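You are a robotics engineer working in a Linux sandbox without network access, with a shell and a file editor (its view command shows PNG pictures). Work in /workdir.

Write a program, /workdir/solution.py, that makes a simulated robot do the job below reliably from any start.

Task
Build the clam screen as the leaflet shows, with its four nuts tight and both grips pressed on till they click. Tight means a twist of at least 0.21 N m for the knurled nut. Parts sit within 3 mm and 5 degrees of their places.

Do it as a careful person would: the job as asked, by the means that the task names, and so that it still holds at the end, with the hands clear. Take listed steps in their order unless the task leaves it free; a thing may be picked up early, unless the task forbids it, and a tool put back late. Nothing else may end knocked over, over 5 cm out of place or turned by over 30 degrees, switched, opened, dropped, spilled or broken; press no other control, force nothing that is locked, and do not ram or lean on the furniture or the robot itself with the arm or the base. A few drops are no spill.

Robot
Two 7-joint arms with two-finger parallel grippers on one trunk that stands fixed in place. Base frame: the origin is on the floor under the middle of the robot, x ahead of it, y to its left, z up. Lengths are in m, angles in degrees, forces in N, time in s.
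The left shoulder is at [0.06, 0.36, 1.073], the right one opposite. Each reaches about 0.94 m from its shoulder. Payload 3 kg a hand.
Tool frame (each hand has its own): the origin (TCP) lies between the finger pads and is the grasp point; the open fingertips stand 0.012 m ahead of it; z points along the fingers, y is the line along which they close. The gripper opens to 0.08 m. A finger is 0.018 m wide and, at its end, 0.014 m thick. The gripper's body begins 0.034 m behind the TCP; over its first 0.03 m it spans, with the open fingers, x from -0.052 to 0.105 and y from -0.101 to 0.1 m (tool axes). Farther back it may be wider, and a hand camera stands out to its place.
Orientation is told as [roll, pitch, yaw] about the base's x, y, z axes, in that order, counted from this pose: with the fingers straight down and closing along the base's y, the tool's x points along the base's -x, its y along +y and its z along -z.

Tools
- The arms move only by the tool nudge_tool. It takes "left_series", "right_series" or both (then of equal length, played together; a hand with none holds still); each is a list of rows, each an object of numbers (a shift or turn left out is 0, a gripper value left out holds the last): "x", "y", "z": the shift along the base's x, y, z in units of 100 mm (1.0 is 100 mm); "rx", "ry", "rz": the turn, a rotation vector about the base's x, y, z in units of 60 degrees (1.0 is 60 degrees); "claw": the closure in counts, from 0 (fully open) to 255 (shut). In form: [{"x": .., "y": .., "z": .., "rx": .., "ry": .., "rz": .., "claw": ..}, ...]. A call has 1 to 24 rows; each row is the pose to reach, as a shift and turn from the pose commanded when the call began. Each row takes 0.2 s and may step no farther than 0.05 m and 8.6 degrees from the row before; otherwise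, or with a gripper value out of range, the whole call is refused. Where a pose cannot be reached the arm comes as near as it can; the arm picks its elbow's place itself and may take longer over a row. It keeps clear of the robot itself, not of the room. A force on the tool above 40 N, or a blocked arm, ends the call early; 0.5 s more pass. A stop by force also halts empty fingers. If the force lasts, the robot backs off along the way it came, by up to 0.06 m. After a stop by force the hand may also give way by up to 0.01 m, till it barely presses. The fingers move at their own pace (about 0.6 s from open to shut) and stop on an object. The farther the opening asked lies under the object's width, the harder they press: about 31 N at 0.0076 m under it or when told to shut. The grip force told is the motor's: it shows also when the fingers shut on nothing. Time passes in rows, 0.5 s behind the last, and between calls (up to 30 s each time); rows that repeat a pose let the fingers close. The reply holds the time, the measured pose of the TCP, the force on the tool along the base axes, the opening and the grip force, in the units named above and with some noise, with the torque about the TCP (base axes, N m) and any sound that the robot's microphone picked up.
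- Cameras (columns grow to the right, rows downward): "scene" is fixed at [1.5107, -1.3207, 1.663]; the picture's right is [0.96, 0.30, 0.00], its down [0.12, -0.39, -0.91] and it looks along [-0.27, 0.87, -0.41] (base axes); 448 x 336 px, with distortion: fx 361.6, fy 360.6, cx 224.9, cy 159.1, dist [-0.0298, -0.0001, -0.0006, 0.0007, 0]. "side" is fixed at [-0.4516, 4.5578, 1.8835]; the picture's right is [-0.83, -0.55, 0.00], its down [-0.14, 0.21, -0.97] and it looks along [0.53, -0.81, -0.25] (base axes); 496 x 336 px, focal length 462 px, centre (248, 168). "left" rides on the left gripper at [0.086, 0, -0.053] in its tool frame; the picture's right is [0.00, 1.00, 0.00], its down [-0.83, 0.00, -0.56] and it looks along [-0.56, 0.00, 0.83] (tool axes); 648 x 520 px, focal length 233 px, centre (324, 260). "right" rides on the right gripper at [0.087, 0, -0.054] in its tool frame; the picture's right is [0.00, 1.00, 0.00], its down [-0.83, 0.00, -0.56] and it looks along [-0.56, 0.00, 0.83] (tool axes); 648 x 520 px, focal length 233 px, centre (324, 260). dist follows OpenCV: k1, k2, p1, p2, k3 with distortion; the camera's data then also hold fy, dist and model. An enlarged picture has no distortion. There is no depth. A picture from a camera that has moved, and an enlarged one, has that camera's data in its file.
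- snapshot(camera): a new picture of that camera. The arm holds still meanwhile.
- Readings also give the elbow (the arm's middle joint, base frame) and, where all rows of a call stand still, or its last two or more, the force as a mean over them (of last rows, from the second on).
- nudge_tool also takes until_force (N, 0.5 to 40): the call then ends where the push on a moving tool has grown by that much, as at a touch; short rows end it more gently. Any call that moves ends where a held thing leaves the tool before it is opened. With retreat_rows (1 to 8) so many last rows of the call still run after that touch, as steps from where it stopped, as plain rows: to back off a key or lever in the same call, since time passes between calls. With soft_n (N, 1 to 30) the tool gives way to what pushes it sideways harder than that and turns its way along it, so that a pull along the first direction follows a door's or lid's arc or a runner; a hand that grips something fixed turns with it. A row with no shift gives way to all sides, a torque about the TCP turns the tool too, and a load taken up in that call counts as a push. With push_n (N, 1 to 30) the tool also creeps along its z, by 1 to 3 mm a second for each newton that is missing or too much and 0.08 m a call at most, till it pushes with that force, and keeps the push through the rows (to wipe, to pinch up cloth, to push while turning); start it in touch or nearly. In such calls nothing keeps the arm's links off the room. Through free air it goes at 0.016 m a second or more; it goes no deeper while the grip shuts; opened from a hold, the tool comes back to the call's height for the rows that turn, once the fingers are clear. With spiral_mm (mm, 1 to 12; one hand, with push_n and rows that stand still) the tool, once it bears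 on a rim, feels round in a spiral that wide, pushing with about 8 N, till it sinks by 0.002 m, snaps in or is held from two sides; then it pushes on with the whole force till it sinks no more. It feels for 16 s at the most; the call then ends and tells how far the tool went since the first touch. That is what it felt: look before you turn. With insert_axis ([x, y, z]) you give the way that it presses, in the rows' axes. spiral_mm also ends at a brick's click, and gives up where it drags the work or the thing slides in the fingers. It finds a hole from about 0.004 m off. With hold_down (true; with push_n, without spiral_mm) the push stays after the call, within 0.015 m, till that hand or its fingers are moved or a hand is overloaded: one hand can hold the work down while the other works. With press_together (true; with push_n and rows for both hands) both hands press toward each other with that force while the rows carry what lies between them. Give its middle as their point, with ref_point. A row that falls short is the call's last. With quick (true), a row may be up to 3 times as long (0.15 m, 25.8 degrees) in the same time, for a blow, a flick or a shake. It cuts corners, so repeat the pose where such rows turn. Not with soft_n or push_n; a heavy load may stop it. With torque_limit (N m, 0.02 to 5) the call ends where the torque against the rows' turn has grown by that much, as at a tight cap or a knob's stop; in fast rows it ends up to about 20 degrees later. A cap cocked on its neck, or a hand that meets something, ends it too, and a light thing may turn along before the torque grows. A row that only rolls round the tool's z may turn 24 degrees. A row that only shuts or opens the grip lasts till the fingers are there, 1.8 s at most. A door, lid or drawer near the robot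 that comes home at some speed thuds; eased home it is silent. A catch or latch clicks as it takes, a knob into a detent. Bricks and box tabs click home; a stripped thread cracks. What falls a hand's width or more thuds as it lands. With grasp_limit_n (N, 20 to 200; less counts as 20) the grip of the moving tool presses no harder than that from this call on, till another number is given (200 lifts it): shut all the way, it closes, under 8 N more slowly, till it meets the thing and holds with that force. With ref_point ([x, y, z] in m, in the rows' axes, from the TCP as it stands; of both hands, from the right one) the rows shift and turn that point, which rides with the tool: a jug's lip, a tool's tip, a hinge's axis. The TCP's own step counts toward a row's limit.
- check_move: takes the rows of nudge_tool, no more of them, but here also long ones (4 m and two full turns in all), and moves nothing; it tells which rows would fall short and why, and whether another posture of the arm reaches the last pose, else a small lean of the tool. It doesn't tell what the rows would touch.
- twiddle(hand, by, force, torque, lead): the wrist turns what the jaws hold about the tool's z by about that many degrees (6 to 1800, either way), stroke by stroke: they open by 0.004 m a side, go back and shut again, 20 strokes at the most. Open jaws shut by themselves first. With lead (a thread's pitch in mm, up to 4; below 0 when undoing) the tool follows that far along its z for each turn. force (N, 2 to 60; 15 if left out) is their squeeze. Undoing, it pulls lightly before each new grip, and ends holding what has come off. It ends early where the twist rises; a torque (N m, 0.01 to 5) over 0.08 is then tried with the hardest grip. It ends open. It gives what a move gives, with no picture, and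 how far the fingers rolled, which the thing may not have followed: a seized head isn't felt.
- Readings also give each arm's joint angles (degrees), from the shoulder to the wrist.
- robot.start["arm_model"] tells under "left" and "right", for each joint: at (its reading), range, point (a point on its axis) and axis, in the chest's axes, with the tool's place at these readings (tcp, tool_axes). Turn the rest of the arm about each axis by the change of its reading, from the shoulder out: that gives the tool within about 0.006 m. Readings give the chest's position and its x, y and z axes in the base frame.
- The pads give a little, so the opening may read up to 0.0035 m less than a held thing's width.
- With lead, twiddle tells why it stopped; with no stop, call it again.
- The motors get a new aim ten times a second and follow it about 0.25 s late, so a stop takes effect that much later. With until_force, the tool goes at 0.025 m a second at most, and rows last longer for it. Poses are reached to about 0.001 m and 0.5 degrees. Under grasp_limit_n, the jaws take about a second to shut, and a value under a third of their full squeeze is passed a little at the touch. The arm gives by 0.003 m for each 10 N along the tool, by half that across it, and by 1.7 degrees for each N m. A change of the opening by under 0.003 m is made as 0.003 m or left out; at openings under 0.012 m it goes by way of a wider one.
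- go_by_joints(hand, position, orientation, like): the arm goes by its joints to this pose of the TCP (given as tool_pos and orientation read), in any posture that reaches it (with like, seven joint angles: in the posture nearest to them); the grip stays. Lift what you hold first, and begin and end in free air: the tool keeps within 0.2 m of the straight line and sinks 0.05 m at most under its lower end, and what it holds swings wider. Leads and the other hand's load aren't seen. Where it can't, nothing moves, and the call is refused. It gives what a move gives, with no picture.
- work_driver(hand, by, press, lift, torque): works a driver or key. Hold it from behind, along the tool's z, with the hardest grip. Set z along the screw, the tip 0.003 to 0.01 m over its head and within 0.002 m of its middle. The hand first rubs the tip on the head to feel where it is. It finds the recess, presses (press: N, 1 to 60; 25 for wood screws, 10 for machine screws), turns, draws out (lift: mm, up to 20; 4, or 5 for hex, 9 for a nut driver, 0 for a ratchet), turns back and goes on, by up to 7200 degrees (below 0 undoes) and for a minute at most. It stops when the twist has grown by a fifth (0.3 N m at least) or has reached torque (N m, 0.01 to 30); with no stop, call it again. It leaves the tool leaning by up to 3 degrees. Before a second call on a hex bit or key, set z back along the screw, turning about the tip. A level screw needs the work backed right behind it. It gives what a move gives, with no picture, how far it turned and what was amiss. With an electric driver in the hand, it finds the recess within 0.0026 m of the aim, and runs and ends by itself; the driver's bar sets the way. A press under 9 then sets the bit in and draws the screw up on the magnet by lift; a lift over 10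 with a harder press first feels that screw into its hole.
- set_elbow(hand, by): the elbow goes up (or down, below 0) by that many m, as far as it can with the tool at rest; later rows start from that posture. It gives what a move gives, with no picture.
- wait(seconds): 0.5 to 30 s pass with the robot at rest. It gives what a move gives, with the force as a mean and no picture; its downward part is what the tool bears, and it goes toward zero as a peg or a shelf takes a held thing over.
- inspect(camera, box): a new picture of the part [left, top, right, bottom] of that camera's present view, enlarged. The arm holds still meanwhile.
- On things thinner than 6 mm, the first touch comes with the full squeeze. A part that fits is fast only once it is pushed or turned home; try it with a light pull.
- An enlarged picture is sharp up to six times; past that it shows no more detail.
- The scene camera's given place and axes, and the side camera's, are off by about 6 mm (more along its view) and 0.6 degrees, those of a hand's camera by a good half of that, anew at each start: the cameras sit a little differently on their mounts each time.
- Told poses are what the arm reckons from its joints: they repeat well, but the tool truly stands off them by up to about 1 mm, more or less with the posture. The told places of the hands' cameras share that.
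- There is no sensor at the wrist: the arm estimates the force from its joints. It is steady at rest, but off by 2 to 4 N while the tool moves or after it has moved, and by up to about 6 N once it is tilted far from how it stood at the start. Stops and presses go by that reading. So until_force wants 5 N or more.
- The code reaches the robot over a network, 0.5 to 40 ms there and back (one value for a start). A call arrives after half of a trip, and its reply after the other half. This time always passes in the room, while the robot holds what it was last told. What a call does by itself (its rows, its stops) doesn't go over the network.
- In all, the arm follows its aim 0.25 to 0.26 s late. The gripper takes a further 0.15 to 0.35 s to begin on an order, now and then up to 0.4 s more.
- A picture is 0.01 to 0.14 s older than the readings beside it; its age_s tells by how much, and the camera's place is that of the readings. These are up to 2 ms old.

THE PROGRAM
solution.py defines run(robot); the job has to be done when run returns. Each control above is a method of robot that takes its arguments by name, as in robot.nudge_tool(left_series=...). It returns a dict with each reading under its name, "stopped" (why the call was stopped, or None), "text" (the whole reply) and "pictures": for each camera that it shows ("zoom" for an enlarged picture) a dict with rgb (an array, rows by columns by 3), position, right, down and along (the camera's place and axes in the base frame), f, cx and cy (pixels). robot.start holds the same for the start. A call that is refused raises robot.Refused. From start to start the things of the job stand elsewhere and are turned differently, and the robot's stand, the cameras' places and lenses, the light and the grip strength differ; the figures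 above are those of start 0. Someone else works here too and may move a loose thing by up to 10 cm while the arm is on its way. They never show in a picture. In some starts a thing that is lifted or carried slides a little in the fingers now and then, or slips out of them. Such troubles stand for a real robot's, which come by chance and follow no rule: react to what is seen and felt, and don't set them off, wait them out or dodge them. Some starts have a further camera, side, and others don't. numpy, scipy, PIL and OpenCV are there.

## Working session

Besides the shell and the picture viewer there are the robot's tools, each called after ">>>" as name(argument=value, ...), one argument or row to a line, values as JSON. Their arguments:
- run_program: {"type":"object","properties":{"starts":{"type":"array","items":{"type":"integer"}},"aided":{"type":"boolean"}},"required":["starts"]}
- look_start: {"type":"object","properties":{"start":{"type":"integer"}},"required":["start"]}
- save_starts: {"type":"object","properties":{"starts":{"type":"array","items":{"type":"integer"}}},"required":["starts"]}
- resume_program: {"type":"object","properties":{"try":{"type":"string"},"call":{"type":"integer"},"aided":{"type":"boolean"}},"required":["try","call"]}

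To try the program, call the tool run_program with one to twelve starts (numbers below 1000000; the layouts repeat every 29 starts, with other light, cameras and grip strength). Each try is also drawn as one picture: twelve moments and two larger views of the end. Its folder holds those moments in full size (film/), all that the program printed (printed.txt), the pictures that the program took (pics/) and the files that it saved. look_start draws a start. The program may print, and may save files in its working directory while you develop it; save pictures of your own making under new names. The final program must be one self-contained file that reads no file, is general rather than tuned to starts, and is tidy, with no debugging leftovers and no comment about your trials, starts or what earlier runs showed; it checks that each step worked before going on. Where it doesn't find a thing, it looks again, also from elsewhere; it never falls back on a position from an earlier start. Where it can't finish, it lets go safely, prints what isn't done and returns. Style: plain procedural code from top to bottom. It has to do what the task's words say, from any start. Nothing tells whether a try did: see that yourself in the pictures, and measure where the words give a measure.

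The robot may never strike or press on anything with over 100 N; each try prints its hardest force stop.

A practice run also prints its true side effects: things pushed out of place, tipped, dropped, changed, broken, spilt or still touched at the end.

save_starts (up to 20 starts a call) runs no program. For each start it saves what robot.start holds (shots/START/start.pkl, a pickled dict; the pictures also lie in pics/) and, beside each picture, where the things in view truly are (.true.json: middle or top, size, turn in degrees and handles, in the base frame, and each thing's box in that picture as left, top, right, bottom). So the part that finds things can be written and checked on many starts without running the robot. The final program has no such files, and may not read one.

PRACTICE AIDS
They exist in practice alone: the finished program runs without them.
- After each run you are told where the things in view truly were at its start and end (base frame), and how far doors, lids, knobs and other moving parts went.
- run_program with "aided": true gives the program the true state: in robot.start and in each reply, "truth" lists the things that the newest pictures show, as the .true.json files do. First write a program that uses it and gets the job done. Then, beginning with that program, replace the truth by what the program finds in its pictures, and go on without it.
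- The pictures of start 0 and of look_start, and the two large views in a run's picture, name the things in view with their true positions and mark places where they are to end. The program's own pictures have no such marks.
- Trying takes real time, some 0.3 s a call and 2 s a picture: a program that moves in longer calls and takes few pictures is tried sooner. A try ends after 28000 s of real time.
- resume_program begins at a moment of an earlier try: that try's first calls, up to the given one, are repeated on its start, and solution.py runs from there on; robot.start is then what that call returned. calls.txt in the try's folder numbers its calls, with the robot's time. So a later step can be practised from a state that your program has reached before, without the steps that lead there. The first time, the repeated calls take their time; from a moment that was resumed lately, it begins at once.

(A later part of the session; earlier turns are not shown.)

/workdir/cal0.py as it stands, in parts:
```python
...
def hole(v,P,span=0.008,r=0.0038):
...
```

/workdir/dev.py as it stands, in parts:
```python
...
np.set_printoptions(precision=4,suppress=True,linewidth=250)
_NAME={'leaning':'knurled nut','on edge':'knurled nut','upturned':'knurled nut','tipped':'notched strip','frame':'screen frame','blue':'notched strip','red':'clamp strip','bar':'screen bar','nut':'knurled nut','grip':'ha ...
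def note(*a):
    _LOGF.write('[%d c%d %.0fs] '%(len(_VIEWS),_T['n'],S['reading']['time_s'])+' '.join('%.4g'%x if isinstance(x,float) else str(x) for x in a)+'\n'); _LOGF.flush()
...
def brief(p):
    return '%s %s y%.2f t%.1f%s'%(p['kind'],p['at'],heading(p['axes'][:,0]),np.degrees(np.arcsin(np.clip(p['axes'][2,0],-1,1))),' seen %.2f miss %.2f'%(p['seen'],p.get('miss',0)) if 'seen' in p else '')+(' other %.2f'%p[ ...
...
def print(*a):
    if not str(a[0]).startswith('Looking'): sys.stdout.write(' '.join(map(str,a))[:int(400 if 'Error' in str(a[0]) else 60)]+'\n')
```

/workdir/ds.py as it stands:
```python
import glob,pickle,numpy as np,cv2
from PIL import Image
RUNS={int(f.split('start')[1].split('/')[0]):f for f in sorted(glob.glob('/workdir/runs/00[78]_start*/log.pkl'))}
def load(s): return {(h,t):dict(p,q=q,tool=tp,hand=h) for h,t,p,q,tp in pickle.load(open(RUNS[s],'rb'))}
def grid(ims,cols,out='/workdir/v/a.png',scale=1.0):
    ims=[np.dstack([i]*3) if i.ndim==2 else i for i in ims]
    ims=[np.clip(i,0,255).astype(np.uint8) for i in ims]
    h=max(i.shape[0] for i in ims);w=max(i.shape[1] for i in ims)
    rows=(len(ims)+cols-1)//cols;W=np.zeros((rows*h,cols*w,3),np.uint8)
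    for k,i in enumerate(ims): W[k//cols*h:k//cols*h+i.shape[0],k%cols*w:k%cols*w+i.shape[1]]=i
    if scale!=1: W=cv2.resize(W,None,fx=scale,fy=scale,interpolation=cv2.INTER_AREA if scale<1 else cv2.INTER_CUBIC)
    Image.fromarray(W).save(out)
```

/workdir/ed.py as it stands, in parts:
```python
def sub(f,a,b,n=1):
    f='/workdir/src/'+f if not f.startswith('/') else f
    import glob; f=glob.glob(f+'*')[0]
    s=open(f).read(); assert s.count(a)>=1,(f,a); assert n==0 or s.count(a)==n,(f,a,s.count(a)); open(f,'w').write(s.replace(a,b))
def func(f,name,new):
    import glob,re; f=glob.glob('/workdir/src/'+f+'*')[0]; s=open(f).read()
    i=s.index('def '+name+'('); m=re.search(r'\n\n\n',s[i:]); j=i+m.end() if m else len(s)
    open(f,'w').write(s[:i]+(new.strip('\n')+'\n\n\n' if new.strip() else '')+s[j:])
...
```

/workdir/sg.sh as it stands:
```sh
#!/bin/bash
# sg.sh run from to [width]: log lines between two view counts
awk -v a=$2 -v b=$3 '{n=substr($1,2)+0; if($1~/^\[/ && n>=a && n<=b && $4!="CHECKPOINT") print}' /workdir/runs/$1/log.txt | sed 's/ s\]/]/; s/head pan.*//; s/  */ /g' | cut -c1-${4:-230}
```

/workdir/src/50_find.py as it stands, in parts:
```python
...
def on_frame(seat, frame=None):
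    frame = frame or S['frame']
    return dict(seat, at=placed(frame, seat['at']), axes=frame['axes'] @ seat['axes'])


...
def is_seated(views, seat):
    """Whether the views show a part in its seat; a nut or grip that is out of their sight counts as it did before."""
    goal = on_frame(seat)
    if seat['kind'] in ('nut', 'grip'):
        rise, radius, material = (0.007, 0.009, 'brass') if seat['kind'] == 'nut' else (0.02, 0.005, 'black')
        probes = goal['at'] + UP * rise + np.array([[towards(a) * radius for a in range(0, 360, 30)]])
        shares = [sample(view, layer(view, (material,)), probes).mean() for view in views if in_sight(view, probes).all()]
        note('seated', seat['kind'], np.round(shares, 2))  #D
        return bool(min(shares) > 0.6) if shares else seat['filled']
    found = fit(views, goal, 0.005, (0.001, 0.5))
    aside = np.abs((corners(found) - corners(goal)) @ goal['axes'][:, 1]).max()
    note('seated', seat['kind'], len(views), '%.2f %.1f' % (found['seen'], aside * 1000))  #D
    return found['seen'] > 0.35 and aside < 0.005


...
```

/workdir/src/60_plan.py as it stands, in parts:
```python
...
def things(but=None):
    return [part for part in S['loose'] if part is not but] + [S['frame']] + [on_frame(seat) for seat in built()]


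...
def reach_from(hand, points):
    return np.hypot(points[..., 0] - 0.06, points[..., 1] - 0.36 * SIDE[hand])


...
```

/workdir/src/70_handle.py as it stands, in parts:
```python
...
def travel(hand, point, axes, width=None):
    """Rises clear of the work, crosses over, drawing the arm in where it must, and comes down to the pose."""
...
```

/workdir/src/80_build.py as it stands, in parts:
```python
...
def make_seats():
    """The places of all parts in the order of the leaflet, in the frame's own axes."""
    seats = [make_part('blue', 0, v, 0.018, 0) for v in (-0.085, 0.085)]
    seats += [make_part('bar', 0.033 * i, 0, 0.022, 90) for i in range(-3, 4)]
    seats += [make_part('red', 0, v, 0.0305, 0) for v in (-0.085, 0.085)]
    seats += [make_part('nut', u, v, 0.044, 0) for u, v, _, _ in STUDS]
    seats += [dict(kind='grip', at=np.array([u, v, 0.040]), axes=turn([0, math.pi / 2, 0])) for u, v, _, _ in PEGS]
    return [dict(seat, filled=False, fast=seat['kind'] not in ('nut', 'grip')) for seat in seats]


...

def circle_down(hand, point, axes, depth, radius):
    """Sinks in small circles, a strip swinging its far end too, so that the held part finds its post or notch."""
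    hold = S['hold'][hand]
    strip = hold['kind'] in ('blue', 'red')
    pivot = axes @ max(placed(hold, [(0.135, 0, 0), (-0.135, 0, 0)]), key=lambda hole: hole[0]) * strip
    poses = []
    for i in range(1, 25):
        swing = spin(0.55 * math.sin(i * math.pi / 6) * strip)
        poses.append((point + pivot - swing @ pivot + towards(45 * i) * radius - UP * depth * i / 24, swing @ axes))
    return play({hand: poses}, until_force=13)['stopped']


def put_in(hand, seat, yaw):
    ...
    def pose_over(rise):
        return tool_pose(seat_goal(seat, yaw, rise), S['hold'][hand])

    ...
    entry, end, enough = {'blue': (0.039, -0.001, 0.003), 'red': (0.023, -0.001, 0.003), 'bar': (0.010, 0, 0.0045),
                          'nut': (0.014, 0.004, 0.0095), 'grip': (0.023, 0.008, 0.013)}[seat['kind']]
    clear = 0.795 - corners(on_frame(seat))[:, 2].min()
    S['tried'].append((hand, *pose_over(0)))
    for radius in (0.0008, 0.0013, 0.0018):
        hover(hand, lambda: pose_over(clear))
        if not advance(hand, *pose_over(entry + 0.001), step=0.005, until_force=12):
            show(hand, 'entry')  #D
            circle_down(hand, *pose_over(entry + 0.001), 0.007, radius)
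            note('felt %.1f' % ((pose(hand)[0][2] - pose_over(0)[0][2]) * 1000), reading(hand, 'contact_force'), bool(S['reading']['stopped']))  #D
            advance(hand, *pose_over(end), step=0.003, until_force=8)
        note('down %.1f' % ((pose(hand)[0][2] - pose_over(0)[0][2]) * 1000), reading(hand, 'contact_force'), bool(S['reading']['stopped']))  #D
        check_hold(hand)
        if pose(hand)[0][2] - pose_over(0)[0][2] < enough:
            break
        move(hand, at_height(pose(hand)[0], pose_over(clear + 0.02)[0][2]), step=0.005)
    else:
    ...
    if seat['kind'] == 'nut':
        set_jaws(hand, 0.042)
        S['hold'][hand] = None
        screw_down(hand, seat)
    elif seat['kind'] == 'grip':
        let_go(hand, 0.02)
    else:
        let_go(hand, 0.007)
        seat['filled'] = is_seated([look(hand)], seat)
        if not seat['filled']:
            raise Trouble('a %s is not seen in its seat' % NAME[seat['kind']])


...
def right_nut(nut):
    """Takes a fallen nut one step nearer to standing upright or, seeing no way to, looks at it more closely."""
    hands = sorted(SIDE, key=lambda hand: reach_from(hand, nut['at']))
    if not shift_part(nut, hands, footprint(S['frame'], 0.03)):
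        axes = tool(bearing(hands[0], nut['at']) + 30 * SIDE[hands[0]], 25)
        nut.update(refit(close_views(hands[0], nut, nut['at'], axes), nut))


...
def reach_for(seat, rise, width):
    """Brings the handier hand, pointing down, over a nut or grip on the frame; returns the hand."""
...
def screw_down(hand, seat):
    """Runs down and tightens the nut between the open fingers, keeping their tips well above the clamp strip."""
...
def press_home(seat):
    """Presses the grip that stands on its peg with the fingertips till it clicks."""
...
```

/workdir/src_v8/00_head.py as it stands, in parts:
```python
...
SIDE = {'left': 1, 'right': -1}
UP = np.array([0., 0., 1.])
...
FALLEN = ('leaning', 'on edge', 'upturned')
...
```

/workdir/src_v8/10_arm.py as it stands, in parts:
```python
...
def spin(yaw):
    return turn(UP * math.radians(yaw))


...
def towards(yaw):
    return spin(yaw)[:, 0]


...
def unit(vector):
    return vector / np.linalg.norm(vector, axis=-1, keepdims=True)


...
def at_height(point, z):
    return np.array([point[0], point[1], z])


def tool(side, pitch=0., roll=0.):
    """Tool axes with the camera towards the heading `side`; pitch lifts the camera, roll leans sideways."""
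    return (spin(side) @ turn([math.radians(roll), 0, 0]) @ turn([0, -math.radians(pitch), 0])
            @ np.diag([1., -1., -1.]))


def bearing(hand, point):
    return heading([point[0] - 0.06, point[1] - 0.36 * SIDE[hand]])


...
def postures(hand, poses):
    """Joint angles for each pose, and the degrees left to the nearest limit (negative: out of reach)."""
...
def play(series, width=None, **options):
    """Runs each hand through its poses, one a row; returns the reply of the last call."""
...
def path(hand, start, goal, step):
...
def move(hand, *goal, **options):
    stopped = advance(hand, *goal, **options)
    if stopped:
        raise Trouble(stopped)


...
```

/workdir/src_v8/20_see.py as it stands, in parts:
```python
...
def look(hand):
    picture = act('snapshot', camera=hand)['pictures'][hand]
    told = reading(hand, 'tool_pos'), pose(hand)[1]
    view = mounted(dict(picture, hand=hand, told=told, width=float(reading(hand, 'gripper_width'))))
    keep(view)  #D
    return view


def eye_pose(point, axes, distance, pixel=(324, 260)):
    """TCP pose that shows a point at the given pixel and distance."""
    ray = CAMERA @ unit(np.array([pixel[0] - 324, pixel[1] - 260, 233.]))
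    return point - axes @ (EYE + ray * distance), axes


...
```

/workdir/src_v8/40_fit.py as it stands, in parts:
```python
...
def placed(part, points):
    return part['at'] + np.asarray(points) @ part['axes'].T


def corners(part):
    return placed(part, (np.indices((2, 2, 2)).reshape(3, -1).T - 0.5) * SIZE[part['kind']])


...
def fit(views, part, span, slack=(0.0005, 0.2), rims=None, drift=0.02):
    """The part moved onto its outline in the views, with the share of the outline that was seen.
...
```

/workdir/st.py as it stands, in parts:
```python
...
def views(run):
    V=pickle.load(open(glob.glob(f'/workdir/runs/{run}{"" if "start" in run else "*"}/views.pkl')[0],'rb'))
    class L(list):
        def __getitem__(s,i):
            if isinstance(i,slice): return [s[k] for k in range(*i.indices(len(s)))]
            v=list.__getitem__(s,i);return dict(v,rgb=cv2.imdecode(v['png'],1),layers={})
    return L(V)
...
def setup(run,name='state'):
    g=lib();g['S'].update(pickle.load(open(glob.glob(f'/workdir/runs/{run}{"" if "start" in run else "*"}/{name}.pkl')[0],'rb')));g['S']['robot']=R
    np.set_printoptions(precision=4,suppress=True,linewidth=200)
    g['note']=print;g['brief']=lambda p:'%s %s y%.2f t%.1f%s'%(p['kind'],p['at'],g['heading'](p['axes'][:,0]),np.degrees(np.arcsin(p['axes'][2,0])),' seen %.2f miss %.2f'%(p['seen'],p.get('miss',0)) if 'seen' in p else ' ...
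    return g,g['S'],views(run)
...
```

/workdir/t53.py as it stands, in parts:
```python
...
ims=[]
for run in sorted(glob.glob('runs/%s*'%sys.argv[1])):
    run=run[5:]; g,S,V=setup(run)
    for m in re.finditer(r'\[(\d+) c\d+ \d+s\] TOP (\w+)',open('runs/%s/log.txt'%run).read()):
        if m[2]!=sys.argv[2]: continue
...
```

View /workdir/v/a.png

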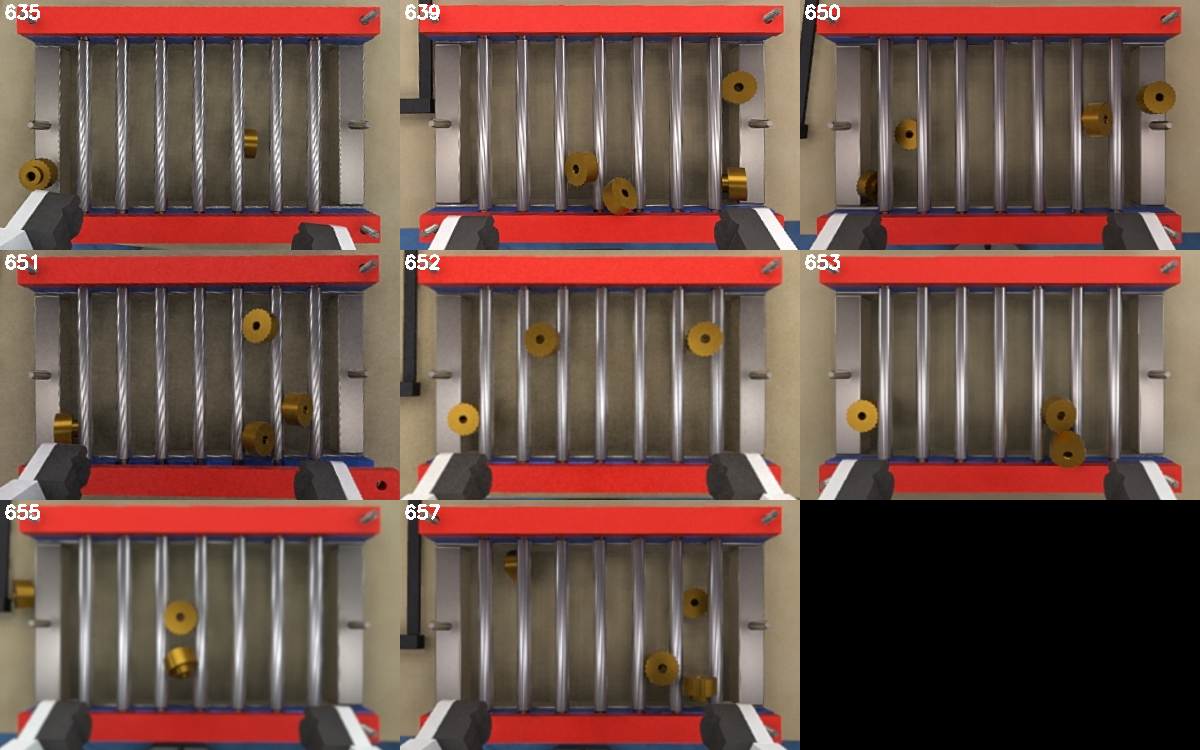

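```bash
cd /workdir && ./sg.sh 039_start651 76 113 250 | head -70; cat runs/039_start651/printed.txt | head
```

```text
[76 c289 551s] carried bar E1,-0,-0 y-0 t90 w 0.0115 26.1
[76 c289 551s] frame frame [0.6647 0.0097 0.73 ] y94.04 t-0.0 seen 0.90 miss 0.93 E0,0,0 y-0 t0
[76 c291 554s] entry r [0.6546 0.0417 0.7696] off [ 0.3 -0.3 0.6] F [1.7, -0.5, -1.7] T [0.0, 0.23, -0.11] w 0.0115 25.9 
[76 c293 560s] felt 4.0 [ 0.7 -0.4 -1.5] False
[76 c294 561s] down 0.4 [ 1.7 -0.4 -2.4] False
[77 c297 564s] seated bar 1 0.83 0.9
[77 c297 564s] plan 2.384 right bar [ 0.7991 -0.3565 0.7382] y74.77 t-0.0 seen 0.86 miss 1.33 bar [0.66 0.0755 0.752 ] y4.04 t-0.0 [-0. 0. 0.]
[79 c301 569s] take right bar [ 0.7991 -0.3565 0.7382] y74.77 t-0.0 seen 0.86 miss 1.33 -> bar [ 0.7988 -0.3567 0.7373] y74.78 t0.5 seen 1.00 miss 0.41 E0,1,1 y0 t90 hold [-0.008 0. 0.006] 0.026 2.306
[79 c304 574s] gripped r [ 0.7969 -0.3646 0.7436] off [ 0.2 -0.1 0.3] F [2.3, -1.0, 0.3] T [-0.07, 0.21, 0.02] w 0.0115 25.8 
[80 c307 580s] carried bar E-0,0,0 y-2 t90 w 0.0115 26.3
[81 c309 582s] carried bar E1,0,1 y-3 t90 w 0.0115 25.3
[81 c309 582s] frame frame [0.665 0.0095 0.73 ] y93.73 t-0.0 seen 0.85 miss 1.18 E0,1,0 y0 t0
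[81 c311 585s] entry r [0.653 0.0748 0.7691] off [ 0.3 -0. 0.1] F [1.8, -1.6, -0.8] T [0.2, 0.2, 0.01] w 0.0115 26 
[81 c313 591s] felt 4.4 [ 1. -0.4 -2. ] False
[81 c314 592s] down 0.2 [ 2. -0.6 -1.8] False
[82 c317 595s] seated bar 1 0.77 1.0
[82 c317 595s] plan 3.076 right bar [ 0.8416 -0.3686 0.7383] y74.58 t-0.0 seen 0.80 miss 1.46 bar [0.6586 0.1083 0.752 ] y-176.27 t-0.0 [-0. 0. 0.]
[84 c321 599s] take right bar [ 0.8416 -0.3686 0.7383] y74.58 t-0.0 seen 0.80 miss 1.46 -> bar [ 0.8415 -0.3686 0.7384] y74.89 t0.3 seen 1.00 miss 0.50 E0,1,-0 y0 t90 hold [-0.008 0. 0.008] 0.026 2.959
[84 c324 605s] gripped r [ 0.84 -0.3767 0.747 ] off [ 0.5 -0.4 0.6] F [2.3, -2.4, 0.3] T [0.29, 0.12, -0.09] w 0.0112 26.4 
[85 c327 611s] carried bar E0,1,-1 y2 t90 w 0.0112 25.5
[86 c329 613s] carried bar E0,-0,-1 y2 t90 w 0.0112 25.5
[86 c329 613s] frame frame [0.6654 0.01 0.73 ] y94.00 t-0.0 seen 0.81 miss 1.02 E-0,0,0 y-0 t0
[86 c331 616s] entry r [0.6668 0.1093 0.7716] off [0.3 0. 0.6] F [1.2, -0.7, -1.9] T [0.13, 0.06, -0.02] w 0.0112 25.6 
[86 c333 622s] felt 4.2 [ 0.4 -0.4 -3. ] False
[86 c334 623s] down 0.8 [ 0.8 -0.2 -1.2] False
[87 c337 626s] seated bar 1 0.84 1.2
[87 c337 626s] plan 2.314 left red [0.7837 0.282 0.7354] y175.30 t-0.0 seen 0.97 miss 0.50 red [0.7502 0.0159 0.7605] y94.00 t-0.0 [-0. -0. 0.]
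[90 c345 641s] take left red [0.7837 0.282 0.7354] y175.30 t-0.0 seen 0.97 miss 0.50 -> red [0.7838 0.282 0.7361] y175.43 t-0.2 seen 0.89 miss 0.96 E0,-1,-0 y-0 t0 hold [-0.05 0. 0.009] 0.036 2.231
[90 c348 647s] gripped l [0.7339 0.286 0.7447] off [-0. 0. -0.2] F [0.4, -1.1, 0.6] T [-0.06, 0.09, -0.03] w 0.0216 26.1 
[91 c351 651s] held red [0.7025 0.0529 0.8197] y94.36 t-0.1 seen 1.00 miss 0.08 shift [ 0.06 0.19 -0.18] [ 0. -0.15 0.04]
[91 c351 651s] carried red E-1,-1,0 y-0 t0 w 0.0216 25.9
[92 c353 653s] held red [0.7504 0.0162 0.7991] y94.30 t0.1 seen 1.00 miss 0.04 shift [ 0. -0.18 0.73] [-0. 0.17 0.06]
[92 c353 653s] carried red E-0,-1,1 y-0 t0 w 0.0216 25.7
[92 c353 653s] frame frame [0.666 0.0109 0.73 ] y94.51 t0.0 seen 0.80 miss 0.69 E-1,-1,0 y-1 t0
[92 c355 655s] entry l [0.7466 0.068 0.7934] off [-0.1 0.7 -0.6] F [0.4, 0.0, -0.1] T [-0.03, -0.02, 0.05] w 0.0216 26.4 
[92 c357 661s] felt 16.8 [-0.7 -1.5 0.3] False
[92 c358 663s] down -1.1 [ 0.6 -0.3 0. ] False
[93 c361 666s] seated red 1 1.00 0.4
[93 c361 666s] plan 8.347 left red [0.7735 0.4228 0.7296] y167.76 t-2.9 seen 0.96 miss 0.42 red [0.5812 0.0042 0.7605] y-85.49 t0.0 [ -3. -13. 0.]
[96 c367 674s] take left red [0.7735 0.4228 0.7296] y167.76 t-2.9 seen 0.96 miss 0.42 -> red [0.7732 0.4228 0.7298] y168.12 t-3.3 seen 0.92 miss 0.84 E1,-1,1 y-0 t2 hold [-0.1006 0. -0.0052] 0.036 8.338
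[96 c370 679s] gripped l [0.8701 0.4029 0.7475] off [-0. 0.5 -0.4] F [1.0, 0.2, -0.5] T [-0.17, 0.08, -0.07] w 0.0213 25.7 
[97 c374 686s] held red [0.6229 0.0388 0.8188] y-85.67 t0.5 seen 0.73 miss 1.13 shift [ 0.52 -0.74 0.69] [-0.07 -0.49 0.37]
[97 c374 686s] carried red E0,-1,2 y-0 t1 w 0.0213 26.3
[98 c376 688s] held red [0.5815 0.0042 0.7966] y-85.29 t-1.3 seen 0.77 miss 1.02 shift [-0.42 0.44 2.87] [ 0.02 1.23 -0.17]
[98 c376 688s] carried red E-0,-0,5 y0 t0 w 0.0213 26.5
[98 c376 688s] frame frame [0.6648 0.0113 0.73 ] y94.55 t-0.0 seen 0.90 miss 0.95 E0,-1,0 y-1 t0
[98 c378 690s] entry l [0.5718 0.104 0.7991] off [-0.3 0.3 0. ] F [0.0, 0.0, 0.4] T [-0.05, 0.01, -0.02] w 0.0213 25.7 
[98 c380 696s] felt 16.4 [ 0.7 -1.4 -0.4] False
[98 c381 698s] down 1.7 [0.2 0.1 1.2] True
[99 c384 701s] seated red 1 0.97 1.5
[101 c388 704s] lie {'nut': '1.000', 'leaning': '0.939', 'on edge': '0.929', 'upturned': '0.927'}
[101 c388 704s] take left nut [0.5809 0.2267 0.729 ] y-0.00 t0.0 seen 0.84 miss 0.00 -> nut [0.5807 0.228 0.729 ] y-0.00 t0.0 seen 0.98 miss 0.44 E0,-1,0 t0 hold [0. 0. 0.0055] 0.042 1.663
[101 c391 710s] gripped l [0.5807 0.2281 0.7341] off [ 0. 0.1 -0.4] F [1.5, -0.5, 1.9] T [-0.06, 0.11, -0.04] w 0.0272 26 
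[101 c396 720s] !! DROP
[103 c400 724s] lie {'nut': '1.000', 'leaning': '0.936', 'on edge': '0.925', 'upturned': '0.919'}
[103 c400 724s] take left nut [0.608 0.396 0.729] y138.76 t0.0 -> nut [0.6086 0.3962 0.729 ] y138.76 t-0.0 seen 0.98 miss 0.42 E0,-1,0 t0 hold [0. 0. 0.0055] 0.042 1.688
[103 c403 730s] gripped l [0.6092 0.3961 0.7345] off [ 0.6 -0.1 0. ] F [0.3, -0.6, 1.3] T [0.03, 0.07, 0.05] w 0.0274 25.8 
[103 c408 741s] !! DROP
[105 c413 750s] lie {'nut': '1.000', 'leaning': '0.947', 'on edge': '0.933', 'upturned': '0.883'}
[105 c413 750s] take right nut [ 0.614 -0.454 0.729] y125.37 t0.0 -> nut [ 0.6141 -0.4547 0.729 ] y125.37 t-0.0 seen 1.00 miss 0.35 X hold [0. 0. 0.0055] 0.042 1.715
[105 c416 756s] gripped r [ 0.6144 -0.4544 0.7349] off [0.3 0.3 0.4] F [0.3, -1.0, -0.4] T [0.02, -0.03, -0.09] w 0.0272 26.1 
[105 c421 768s] !! DROP
[107 c426 775s] lie {'nut': '1.000', 'leaning': '0.934', 'on edge': '0.918', 'upturned': '0.908'}
[107 c426 775s] take right nut [ 0.674 -0.474 0.729] y124.48 t0.0 -> nut [ 0.6749 -0.4742 0.729 ] y124.48 t0.0 seen 1.00 miss 0.42 E0,0,0 t0 hold [0. 0. 0.0055] 0.042 1.897
[107 c429 781s] gripped r [ 0.6753 -0.4747 0.7345] off [ 0.4 -0.5 -0. ] F [0.4, -0.7, -1.3] T [0.05, -0.07, -0.05] w 0.0274 26.1 
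[107 c434 792s] !! DROP
[108 c438 805s] TOP dropped
[112 c449 826s] seated nut [0. 0. 0.]
[112 c449 826s] lie {'nut': '0.332', 'leaning': '1.000', 'on edge': '0.891', 'upturned': '0.906'}
[112 c449 826s] lie {'nut': '0.382', 'leaning': '1.000', 'on edge': '0.894', 'upturned': '0.917'}
done 4 2
```

```bash
cd /workdir && ls runs/039_start651 && cat > t54.py <<'E'
from st import *
g,S,V=setup('039_start651')
for i in (97,98,99,107):
    print(i,[(np.round(t['centre'],4).tolist(),t['yaw'],t['tilt']) for t in V[i]['truth'] if t['name'] in('clamp strip','screen frame')])
ims=[V[i]['rgb'] for i in (97,98,107)]
cv2.imwrite('v/a.png',cv2.resize(np.hstack(ims),None,fx=0.8,fy=0.8,interpolation=cv2.INTER_AREA)[:,:,::-1])
E
python3 t54.py
```

```text
again0.pkl
again1.pkl
bar.pkl
blue.pkl
calls.txt
dropped.pkl
film
film.png
log.txt
pics
printed.txt
red.pkl
solution.py
state.pkl
stock0.pkl
stock1.pkl
views.pkl
97 [([0.665, 0.01, 0.749], -86.0, 0), ([0.75, 0.017, 0.76], -86.0, 0), ([0.581, 0.004, 0.802], -85.0, 0)]
98 [([0.665, 0.01, 0.749], -86.0, 0), ([0.75, 0.017, 0.76], -86.0, 0), ([0.581, 0.005, 0.772], -85.0, 5)]
99 [([0.665, 0.01, 0.749], -86.0, 0), ([0.75, 0.017, 0.76], -86.0, 0), ([0.581, 0.005, 0.772], -85.0, 5)]
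107 [([0.665, 0.01, 0.749], -86.0, 0), ([0.75, 0.017, 0.76], -86.0, 0), ([0.581, 0.005, 0.772], -85.0, 5)]
```

View /workdir/v/a.png

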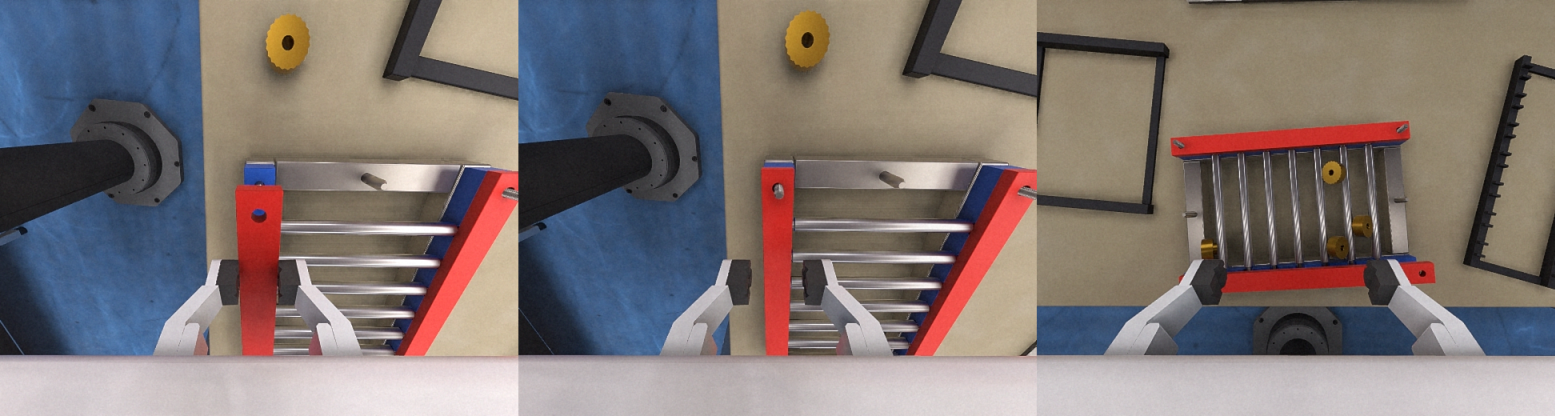

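```bash
cd /workdir && cat > t55.py <<'E'
from st import *
import re,sys
from multiprocessing import Pool
def one(run):
    out=[]
    try: g,S,V=setup(run)
    except Exception as e: return []
    g['note']=lambda *a:None
    for m in re.finditer(r'\[(\d+) c\d+ \d+s\] seated (blue|red) (\d) (\S+) (\S+)',open('runs/%s/log.txt'%run).read()):
        n=int(m[1]); vs=V[n-int(m[3]):n]; v=vs[-1]
        S['frame']=v['frame']; k=max(i for i,f in enumerate(v['filled']) if f) if m[3]=='1' else v['filled'].index(False)
        seat=S['seats'][k]; goal=g['on_frame'](seat)
        if seat['kind']!=m[2]: continue
        t=min([t for t in v['truth'] if t['name'] in('clamp strip','notched strip')] or [None],key=lambda t:t and np.linalg.norm(t['centre']-goal['at']))
        row=[run,n,m[2],m[3],m[4],m[5],t and (t['centre'][2],t['tilt'])]
        for slack,drift in (((0.01,5),0.02),((0.01,5),0.002)):
            f=g['fit'](vs,goal,0.005,slack,None,drift); d=g['corners'](f)-g['corners'](goal)
            row+=['| %.2f'%f['seen'],round(d[:,2].max()*1000,1),round(d[:,2].min()*1000,1),round(np.abs(d@goal['axes'][:,1]).max()*1000,1)]
        out.append(row)
    return out
runs=[r[5:] for p in sys.argv[1:] for r in sorted(glob.glob('runs/%s*'%p)) if os.path.exists(r+'/views.pkl')]
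with Pool(4) as P: res=[x for o in P.map(one,runs) for x in o]
print(len(res))
for r in sorted(res,key=lambda r:-r[-3])[:22]: print(*r)
E
python3 t55.py 036 037 038 039
```

```text
multiprocessing.pool.RemoteTraceback: 
"""
Traceback (most recent call last):
  File "/workdir/t55.py", line 12, in one
    seat=S['seats'][k]; goal=g['on_frame'](seat)
                             ~~~~~~~~~~~~~^^^^^^
  File "<string>", line 752, in on_frame
  File "<string>", line 475, in placed
TypeError: 'NoneType' object is not subscriptable
"""

The above exception was the direct cause of the following exception:

Traceback (most recent call last):
  File "/workdir/t55.py", line 22, in <module>
    with Pool(4) as P: res=[x for o in P.map(one,runs) for x in o]
                                       ~~~~~^^^^^^^^^^
TypeError: 'NoneType' object is not subscriptable
```

```bash
cd /workdir && sed -i "s/        S\['frame'\]=v\['frame'\]; k=/        if v['frame'] is None: continue\n        S['frame']=v['frame'] if m[3]=='1' else g['find_frame'](vs) if 0 else v['frame']; k=/" t55.py && python3 t55.py 036 037 038 039
```

```text
211
037_start609 41 blue 1 0.54 0.9 (0.748, 0) | 0.68 2.4 -1.3 1.2 | 0.66 54.2 -8.5 8.4
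039_start651 99 red 1 0.97 1.5 (0.772, 5) | 1.00 19.4 0.7 2.0 | 1.00 19.4 0.7 1.9
036_start11 124 red 4 0.01 58.2 (0.748, 0) | 0.01 5.6 -1.3 19.1 | 0.01 13.5 -3.1 4.5
039_start653 98 red 1 1.00 0.5 (0.76, 0) | 1.00 11.6 -1.1 0.9 | 1.00 12.0 -1.5 0.9
036_start605 57 blue 4 0.01 10.4 (0.748, 0) | 0.33 11.0 7.2 69.0 | 0.01 11.2 -2.2 1.7
038_start653 91 red 1 1.00 1.0 (0.76, 0) | 1.00 5.8 1.8 1.0 | 1.00 6.3 1.4 1.0
039_start639 90 red 1 1.00 0.4 (0.76, 0) | 1.00 5.3 1.4 0.7 | 1.00 5.3 1.3 0.7
036_start23 36 blue 4 0.03 22.3 (0.731, 90) | 0.04 -5.9 -14.1 15.7 | 0.01 4.7 -1.2 4.0
036_start1 113 red 1 1.00 0.4 (0.76, 0) | 1.00 4.4 0.2 0.4 | 1.00 4.4 0.2 0.4
036_start20 113 red 1 1.00 1.6 (0.76, 0) | 1.00 4.2 0.5 1.7 | 1.00 4.1 0.5 1.7
038_start650 90 red 1 1.00 1.1 (0.76, 0) | 1.00 4.9 0.2 1.6 | 1.00 4.0 0.4 1.5
038_start651 93 red 1 1.00 1.2 (0.76, 0) | 1.00 3.6 0.1 1.2 | 1.00 3.8 -0.4 1.2
038_start655 88 red 1 1.00 0.2 (0.76, 0) | 0.98 3.9 1.1 0.5 | 0.98 3.8 1.1 0.5
036_start18 70 blue 1 1.00 0.8 (0.748, 180) | 1.00 3.7 0.2 0.8 | 1.00 3.7 0.2 0.8
037_start613 98 red 1 1.00 1.5 (0.76, 0) | 1.00 3.7 0.8 1.5 | 1.00 3.7 0.7 1.4
037_start636 95 red 1 1.00 1.1 (0.76, 0) | 1.00 3.3 1.2 1.1 | 1.00 3.3 1.2 1.1
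036_start20 107 red 1 1.00 0.3 (0.76, 180) | 1.00 3.2 0.5 0.3 | 1.00 3.2 0.5 0.3
036_start581 66 blue 4 0.01 12.6 (0.74, 0) | 0.00 1.5 -0.3 0.2 | 0.00 3.2 -0.7 0.0
036_start20 49 blue 1 1.00 1.1 (0.748, 0) | 1.00 3.1 -5.3 1.5 | 1.00 3.1 -5.0 1.4
037_start611 84 red 1 1.00 0.6 (0.76, 0) | 1.00 3.1 0.8 0.6 | 1.00 3.1 0.8 0.6
039_start639 43 blue 1 0.63 0.6 (0.748, 0) | 0.63 3.1 -1.8 0.7 | 0.63 3.1 -3.4 0.6
036_start18 177 red 1 1.00 0.7 (0.762, 0) | 1.00 3.0 -1.2 0.8 | 1.00 3.0 -1.2 0.8
```

```bash
cd /workdir && cp -r src src_v9 && cat ed.py && python3 - <<'E'
from ed import *
func('80','circle_down','''def circle_down(hand, point, axes, radius):
    """Sinks in small circles, a strip swinging its far end too, so that the held part finds its post or notch."""
    hold = S['hold'][hand]
    strip = hold['kind'] in ('blue', 'red')
    pivot = axes @ max(placed(hold, [(0.135, 0, 0), (-0.135, 0, 0)]), key=lambda hole: hole[0]) * strip
    poses = []
    for i in range(1, 49 if strip else 25):
        swing = spin(0.55 * math.sin(i * math.pi / 6) * strip)
        poses.append((point + pivot - swing @ pivot + towards(45 * i) * radius - UP * 0.00029 * i, swing @ axes))
    return play({hand: poses}, until_force=13)['stopped']
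''')
sub('80',"circle_down(hand, *pose_over(entry + 0.001), 0.007, radius)","circle_down(hand, *pose_over(entry + 0.001), radius)")
sub('80',"""        seat['filled'] = is_seated([look(hand)], seat)
""","""        views = [look(hand)] + ([] if seat['kind'] == 'bar' else from_above(hand, on_frame(seat)['at']))
        seat['filled'] = is_seated(views, seat)
""")
func('70','close_views','''def from_above(hand, mark):
    """A list with a picture from straight above a point, or without if the arm cannot take one."""
    poses = [eye_pose(mark, tool(bearing(hand, mark) + 20 * SIDE[hand], pitch), 0.2) for pitch in (35, 15)]
    for spot, slack in zip(poses, postures(hand, poses)[1]):
        if slack > 15:
            travel(hand, *spot, 0.08)
            return [look(hand)]
    return []


def close_views(hand, part, point, axes):
    """Pictures from beside and from above a grasp, where the hand then stays.

    A fallen nut, and the near end of a strip, are first seen from straight above.
    """
    views = []
    if part['kind'] in ('blue', 'red', *FALLEN):
        ends = placed(part, np.outer((1, -1), (0.1 * (part['kind'] not in FALLEN), 0, 0)))
        views = from_above(hand, ends[reach_from(hand, ends).argmin()])
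    above = point + UP * 0.085
    aside = unit(at_height(axes[:, 1], 0)) * 0.07
    behind = above - at_height(axes[:, 2], 0) * 0.06
    for spot in (min(behind + aside, behind - aside, key=lambda p: reach_from(hand, p)), above):
        travel(hand, spot, axes, 0.08)
        views.append(look(hand))
    return views
''')
sub('50',"""    found = fit(views, goal, 0.005, (0.001, 0.5))
    aside = np.abs((corners(found) - corners(goal)) @ goal['axes'][:, 1]).max()
    note('seated', seat['kind'], len(views), '%.2f %.1f' % (found['seen'], aside * 1000))  #D
    return found['seen'] > 0.35 and aside < 0.005
""","""    found = fit(views, goal, 0.005, (0.001, 0.5) if seat['kind'] == 'bar' else (0.01, 5))
    _, aside, raised = np.abs((corners(found) - corners(goal)) @ goal['axes']).max(0)
    note('seated', seat['kind'], len(views), '%.2f %.1f %.1f' % (found['seen'], aside * 1000, raised * 1000))  #D
    return found['seen'] > 0.35 and aside < 0.005 and raised < 0.013
""")
E
cat > t56.py <<'E'
from st import *
import re,sys
for run in sorted(glob.glob('runs/039*')):
    run=run[5:]; g,S,V=setup(run,'red')
    n=int(re.search(r'\[(\d+) c\d+ \d+s\] TOP dropped',open('runs/%s/log.txt'%run).read())[1])
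    for seat in S['seats'][9:11]:
        print(run,g['is_seated']([V[n-1]],seat),g['is_seated'](V[n:n+4],seat))
E
python3 t56.py | paste - - - | cut -c1-150
```

```text
def sub(f,a,b,n=1):
    f='/workdir/src/'+f if not f.startswith('/') else f
    import glob; f=glob.glob(f+'*')[0]
    s=open(f).read(); assert s.count(a)>=1,(f,a); assert n==0 or s.count(a)==n,(f,a,s.count(a)); open(f,'w').write(s.replace(a,b))
def func(f,name,new):
    import glob,re; f=glob.glob('/workdir/src/'+f+'*')[0]; s=open(f).read()
    i=s.index('def '+name+'('); m=re.search(r'\n\n\n',s[i:]); j=i+m.end() if m else len(s)
    open(f,'w').write(s[:i]+(new.strip('\n')+'\n\n\n' if new.strip() else '')+s[j:])
def add(f,new):
    import glob; f=glob.glob('/workdir/src/'+f+'*')[0]; open(f,'a').write(new.strip('\n')+'\n\n\n')
seated red 1 1.00 2.9 0.7	seated red 4 0.99 2.5 1.3	039_start635 True True
seated red 1 1.00 1.3 1.9	seated red 4 1.00 2.1 1.4	039_start635 True True
seated red 1 1.00 1.9 1.2	seated red 4 0.98 1.3 2.2	039_start639 True True
seated red 1 0.95 2.4 2.3	seated red 4 0.97 0.7 2.1	039_start639 True True
seated red 1 1.00 0.3 1.9	seated red 4 0.77 0.5 0.7	039_start650 True True
seated red 1 1.00 2.1 5.7	seated red 4 0.85 11.3 23.8	039_start650 True False
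seated red 1 1.00 1.7 1.2	seated red 4 0.96 3.2 15.8	039_start651 True False
seated red 1 1.00 2.6 19.6	seated red 4 0.93 5.8 17.9	039_start651 False False
seated red 1 1.00 0.9 1.7	seated red 4 0.99 0.9 1.4	039_start652 True True
seated red 1 1.00 1.8 6.2	seated red 4 1.00 3.0 6.3	039_start652 True True
seated red 1 1.00 0.7 2.3	seated red 4 1.00 0.6 1.4	039_start653 True True
seated red 1 0.93 0.9 3.6	seated red 4 0.99 1.8 1.5	039_start653 True True
seated red 1 1.00 1.9 1.9	seated red 4 0.84 1.4 0.5	039_start655 True True
seated red 1 1.00 3.6 7.1	seated red 4 0.71 19.1 47.2	039_start655 True False
seated red 1 1.00 1.5 2.8	seated red 4 0.99 1.3 1.8	039_start657 True True
seated red 1 1.00 1.1 3.1	seated red 4 0.95 4.7 11.9	039_start657 True True
```

```bash
cd /workdir && cat > t56.py <<'E'
from st import *
import re,sys,math
def hyp(g,views,seat):
    goal=g['on_frame'](seat); rise=0.779+g['SIZE'][seat['kind']][2]/2-goal['at'][2]
    lies=[dict(goal,at=goal['at']+g['UP']*rise/2*abs(e),axes=goal['axes']@g['turn']([0,e*rise/0.27,0])) for e in (0,1,-1)]
    return ' '.join('%.2f/%.2f'%(f['seen'],f['miss']) for f in [g['fit'](views,l,0.005,(0.001,0.5),None,0.002) for l in lies])
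for run in sorted(glob.glob('runs/039*')):
    run=run[5:]; g,S,V=setup(run,'red'); log=open('runs/%s/log.txt'%run).read()
    n=int(re.search(r'\[(\d+) c\d+ \d+s\] TOP dropped',log)[1])
    ks=[int(x) for x in re.findall(r'\[(\d+) c\d+ \d+s\] seated red 1',log)]
    for seat,k in zip(S['seats'][9:11],ks):
        print(run,hyp(g,[V[k-1]],seat),'|',hyp(g,[V[k-1],V[n-1]],seat),'|',hyp(g,V[n:n+4],seat))
E
python3 t56.py
```

```text
039_start635 1.00/0.19 0.83/1.07 0.89/1.25 | 0.97/0.25 0.91/0.62 0.96/0.33 | 0.99/0.33 0.92/0.88 0.92/0.75
039_start635 1.00/0.14 0.92/0.79 0.91/1.18 | 1.00/0.11 0.81/1.31 1.00/0.41 | 1.00/0.28 0.89/1.01 0.93/0.79
039_start639 1.00/0.26 0.92/0.82 0.87/1.25 | 0.99/0.26 0.96/0.48 0.97/0.35 | 0.98/0.55 0.93/0.84 0.95/0.90
039_start639 1.00/0.19 1.00/0.33 0.78/1.19 | 0.96/0.41 0.62/1.91 0.75/1.93 | 0.97/0.51 0.91/0.89 0.88/0.94
039_start650 0.98/0.30 0.92/0.94 0.87/1.17 | 0.98/0.36 0.94/0.70 0.99/0.55 | 0.77/1.57 0.75/1.53 0.75/1.61
039_start650 1.00/0.19 0.94/0.54 0.86/1.13 | 1.00/0.30 0.85/1.13 0.94/0.70 | 0.84/1.68 0.85/1.62 0.80/1.73
039_start651 1.00/0.09 0.90/0.94 0.90/1.41 | 0.97/0.32 0.76/1.25 0.97/0.51 | 0.98/0.60 0.81/1.28 0.92/1.30
039_start651 0.90/0.52 1.00/0.06 0.45/3.03 | 0.86/0.78 1.00/0.12 0.52/2.16 | 0.93/0.68 0.88/1.20 0.86/1.21
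039_start652 1.00/0.22 0.83/1.06 0.87/1.22 | 1.00/0.22 0.94/0.65 1.00/0.30 | 0.99/0.33 0.93/0.56 0.95/0.69
039_start652 1.00/0.17 0.85/1.12 0.85/1.19 | 1.00/0.18 0.72/1.70 0.93/0.75 | 1.00/0.13 1.00/0.14 0.95/0.32
039_start653 1.00/0.24 0.85/1.14 0.97/1.00 | 1.00/0.19 0.95/0.56 1.00/0.31 | 1.00/0.14 0.94/0.40 0.95/0.27
039_start653 1.00/0.13 1.00/0.09 0.88/1.34 | 0.96/0.30 0.85/1.13 0.90/1.09 | 0.99/0.22 0.93/0.44 0.95/0.38
039_start655 1.00/0.23 1.00/0.87 0.85/1.42 | 0.97/0.30 0.96/0.72 0.97/0.39 | 0.85/1.77 0.83/1.49 0.82/1.53
039_start655 1.00/0.07 0.93/0.69 0.94/1.13 | 1.00/0.24 0.82/1.20 0.90/1.11 | 0.63/1.77 0.65/1.83 0.67/1.63
039_start657 1.00/0.30 0.98/0.74 0.84/1.45 | 0.99/0.28 0.78/1.23 1.00/0.41 | 0.99/0.25 0.93/0.40 0.93/0.44
039_start657 1.00/0.09 0.98/0.55 0.80/1.37 | 1.00/0.14 0.79/1.32 0.99/0.82 | 0.95/0.57 0.95/0.56 0.91/0.65
```

```bash
cd /workdir && cp src_v9/50_find.py src/50_find.py && python3 - <<'E'
from ed import *
sub('80',"""        views = [look(hand)] + ([] if seat['kind'] == 'bar' else from_above(hand, on_frame(seat)['at']))
        seat['filled'] = is_seated(views, seat)
""","""        seat['filled'] = is_seated([look(hand)], seat)
""")
sub('80',"fast=seat['kind'] not in ('nut', 'grip'))","fast=seat['kind'] == 'bar')")
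func('80','fasten','''def check_strip(seat):
    """Makes sure that a strip is down on both its studs; if one end rides on a stud's tip, it counts as loose again."""
    goal = on_frame(seat)
    hand = min(SIDE, key=lambda hand: np.linalg.norm(S['aim'][hand][0] - goal['at']))
    views = [view for mark in placed(goal, [(0.06, 0, 0), (-0.06, 0, 0)]) for view in from_above(hand, mark)]
    found = fit(views, goal, 0.005, (0.01, 5)) if views else goal
    note('flat', len(views), brief(found), ((corners(found) - corners(goal))[::4, 2] * 1000).round(1))  #D
    seat['filled'] = seat['fast'] = (corners(found) - corners(goal))[:, 2].max() < 0.011
    if not seat['filled']:
        S['loose'].append(found)


def fasten(seat):
    if seat['kind'] == 'grip':
        press_home(seat)
    elif seat['kind'] == 'nut':
        hand = reach_for(seat, 0.011, 0.042)
        move(hand, on_frame(seat)['at'] + UP * 0.011, step=0.005, until_force=9)
        screw_down(hand, seat)
    else:
        check_strip(seat)
''')
E
tail -25 src/80_build.py | head -30; cat e5.py; grep -n "" runs/039_start651/calls.txt | sed -n '382,388p' | cut -c1-120; cat e8.py e9.py | head -40
```

```text
def check_strip(seat):
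    """Makes sure that a strip is down on both its studs; if one end rides on a stud's tip, it counts as loose again."""
    goal = on_frame(seat)
    hand = min(SIDE, key=lambda hand: np.linalg.norm(S['aim'][hand][0] - goal['at']))
    views = [view for mark in placed(goal, [(0.06, 0, 0), (-0.06, 0, 0)]) for view in from_above(hand, mark)]
    found = fit(views, goal, 0.005, (0.01, 5)) if views else goal
    note('flat', len(views), brief(found), ((corners(found) - corners(goal))[::4, 2] * 1000).round(1))  #D
    seat['filled'] = seat['fast'] = (corners(found) - corners(goal))[:, 2].max() < 0.011
    if not seat['filled']:
        S['loose'].append(found)


def fasten(seat):
    if seat['kind'] == 'grip':
        press_home(seat)
    elif seat['kind'] == 'nut':
        hand = reach_for(seat, 0.011, 0.042)
        move(hand, on_frame(seat)['at'] + UP * 0.011, step=0.005, until_force=9)
        screw_down(hand, seat)
    else:
        check_strip(seat)


run=guarded(run)
382:382 700.0 s nudge_tool
383:383 701.3 s nudge_tool
384:384 701.3 s snapshot
385:385 703.2 s nudge_tool
386:386 703.2 s snapshot
387:387 704.4 s nudge_tool
388:388 704.4 s snapshot
def tr(hand):
    look(hand); return _T['truth']
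def near(hand,p):
    c=[t for t in tr(hand) if t['name']==_NAME[p['kind']]]
    t=min(c,key=lambda t:np.linalg.norm(t['centre']-p['at'])); return np.r_[t['centre'],t['yaw']]
def pd(part,along,shift,push,width):
    u=unit(at_height(part['axes'][:,0],0)); 
    if u[0]>0: u=-u
    top=part['at']+u*along+UP*(SIZE[part['kind']][2]/2)
    hand=min(SIDE,key=lambda h:reach_from(h,top))
    yaw=heading(u)+(0 if width else 90)
    o=[(top+UP*0.012,tool(yaw+k,p)) for k in (0,180) for p in (0,)]
    s=postures(hand,o)[1]; pt,ax=o[s.argmax()]
    if s.max()<3: note('unreach',part['kind']); return
    travel(hand,pt+UP*0.06,ax,0.08); a=near(hand,part)
    move(hand,pt+UP*0.008,width=width,step=0.01); set_jaws(hand,width)
    advance(hand,pt-UP*0.008,step=0.002,until_force=5); z=pose(hand)[0][2]-pt[2]
    p0=S['aim'][hand][0]; d=u*shift[0]+np.cross(UP,u)*shift[1]
    play({hand:[(p0,ax)]*3+[(p0+d*t,ax) for t in np.linspace(0,1,16)[1:]]+[(p0+d,ax)]*2},push_n=push)
    f=reading(hand,'contact_force'); st=S['reading']['stopped']; z2=pose(hand)[0][2]-pt[2]
    move(hand,at_height(S['aim'][hand][0],pt[2]+0.06),step=0.01); set_jaws(hand,0.08)
    b=near(hand,dict(part,at=part['at']+d/2))
    note('PD',part['kind'],'z%.3f'%part['at'][2],'want',d[:2].round(3),'got',(b-a).round(3),'push',push,'dz %.1f %.1f'%(z*1000,z2*1000),f,str(st)[:40])
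    part['at']=at_height(b,part['at'][2])
def work():
    get_ready()
    red=min(loose('red'),key=lambda p:p['at'][2]); pd(red,0.03,(0.04,0),6,0); pd(red,0.0,(0,-0.03),6,0)
    blue=max(loose('blue'),key=lambda p:p['at'][2]); pd(blue,0.0495,(0.04,0),6,0); pd(blue,0.0495,(-0.04,0),12,0)
    bar=min(loose('bar'),key=lambda p:p['at'][0]); pd(bar,0,(0.03,0),6,0.006)
    g=min(loose('grip'),key=lambda p:p['at'][0]); pd(g,0,(-0.02,0),6,0.012)
    n=min(loose('nut'),key=lambda p:p['at'][0]); pd(n,0,(-0.015,0),6,0)
    free_hands()
run=guarded(run)
_hf=holds_for; _ALONG={'blue':[0.143,0.125],'red':[0.143,0.13],'bar':[0.06,-0.06,0.045,0.06,-0.045,0.06,0.03]}
def holds_for(kind,building):
    if kind not in _ALONG or not building: return _hf(kind,building)
    a=_ALONG[kind][len(built(kind))]
    if kind=='bar': rows=[(a,side,pitch,roll,-0.006,abs(pitch)/20+abs(roll)/15) for side in (0,180) for pitch in (-12,0,15) for roll in (-23,-18,-10,0,10,18,23)]
    else: rows=[(a,side,pitch,0,-0.006 if kind=='blue' else -0.003,abs(pitch)/25) for side in (0,180) for pitch in (-22,-15,-8,0,10,20,30,40)]
    return [make_hold(kind,*row[:5],o,row[5]) for row in rows for o in (0.014,0.007)]
```

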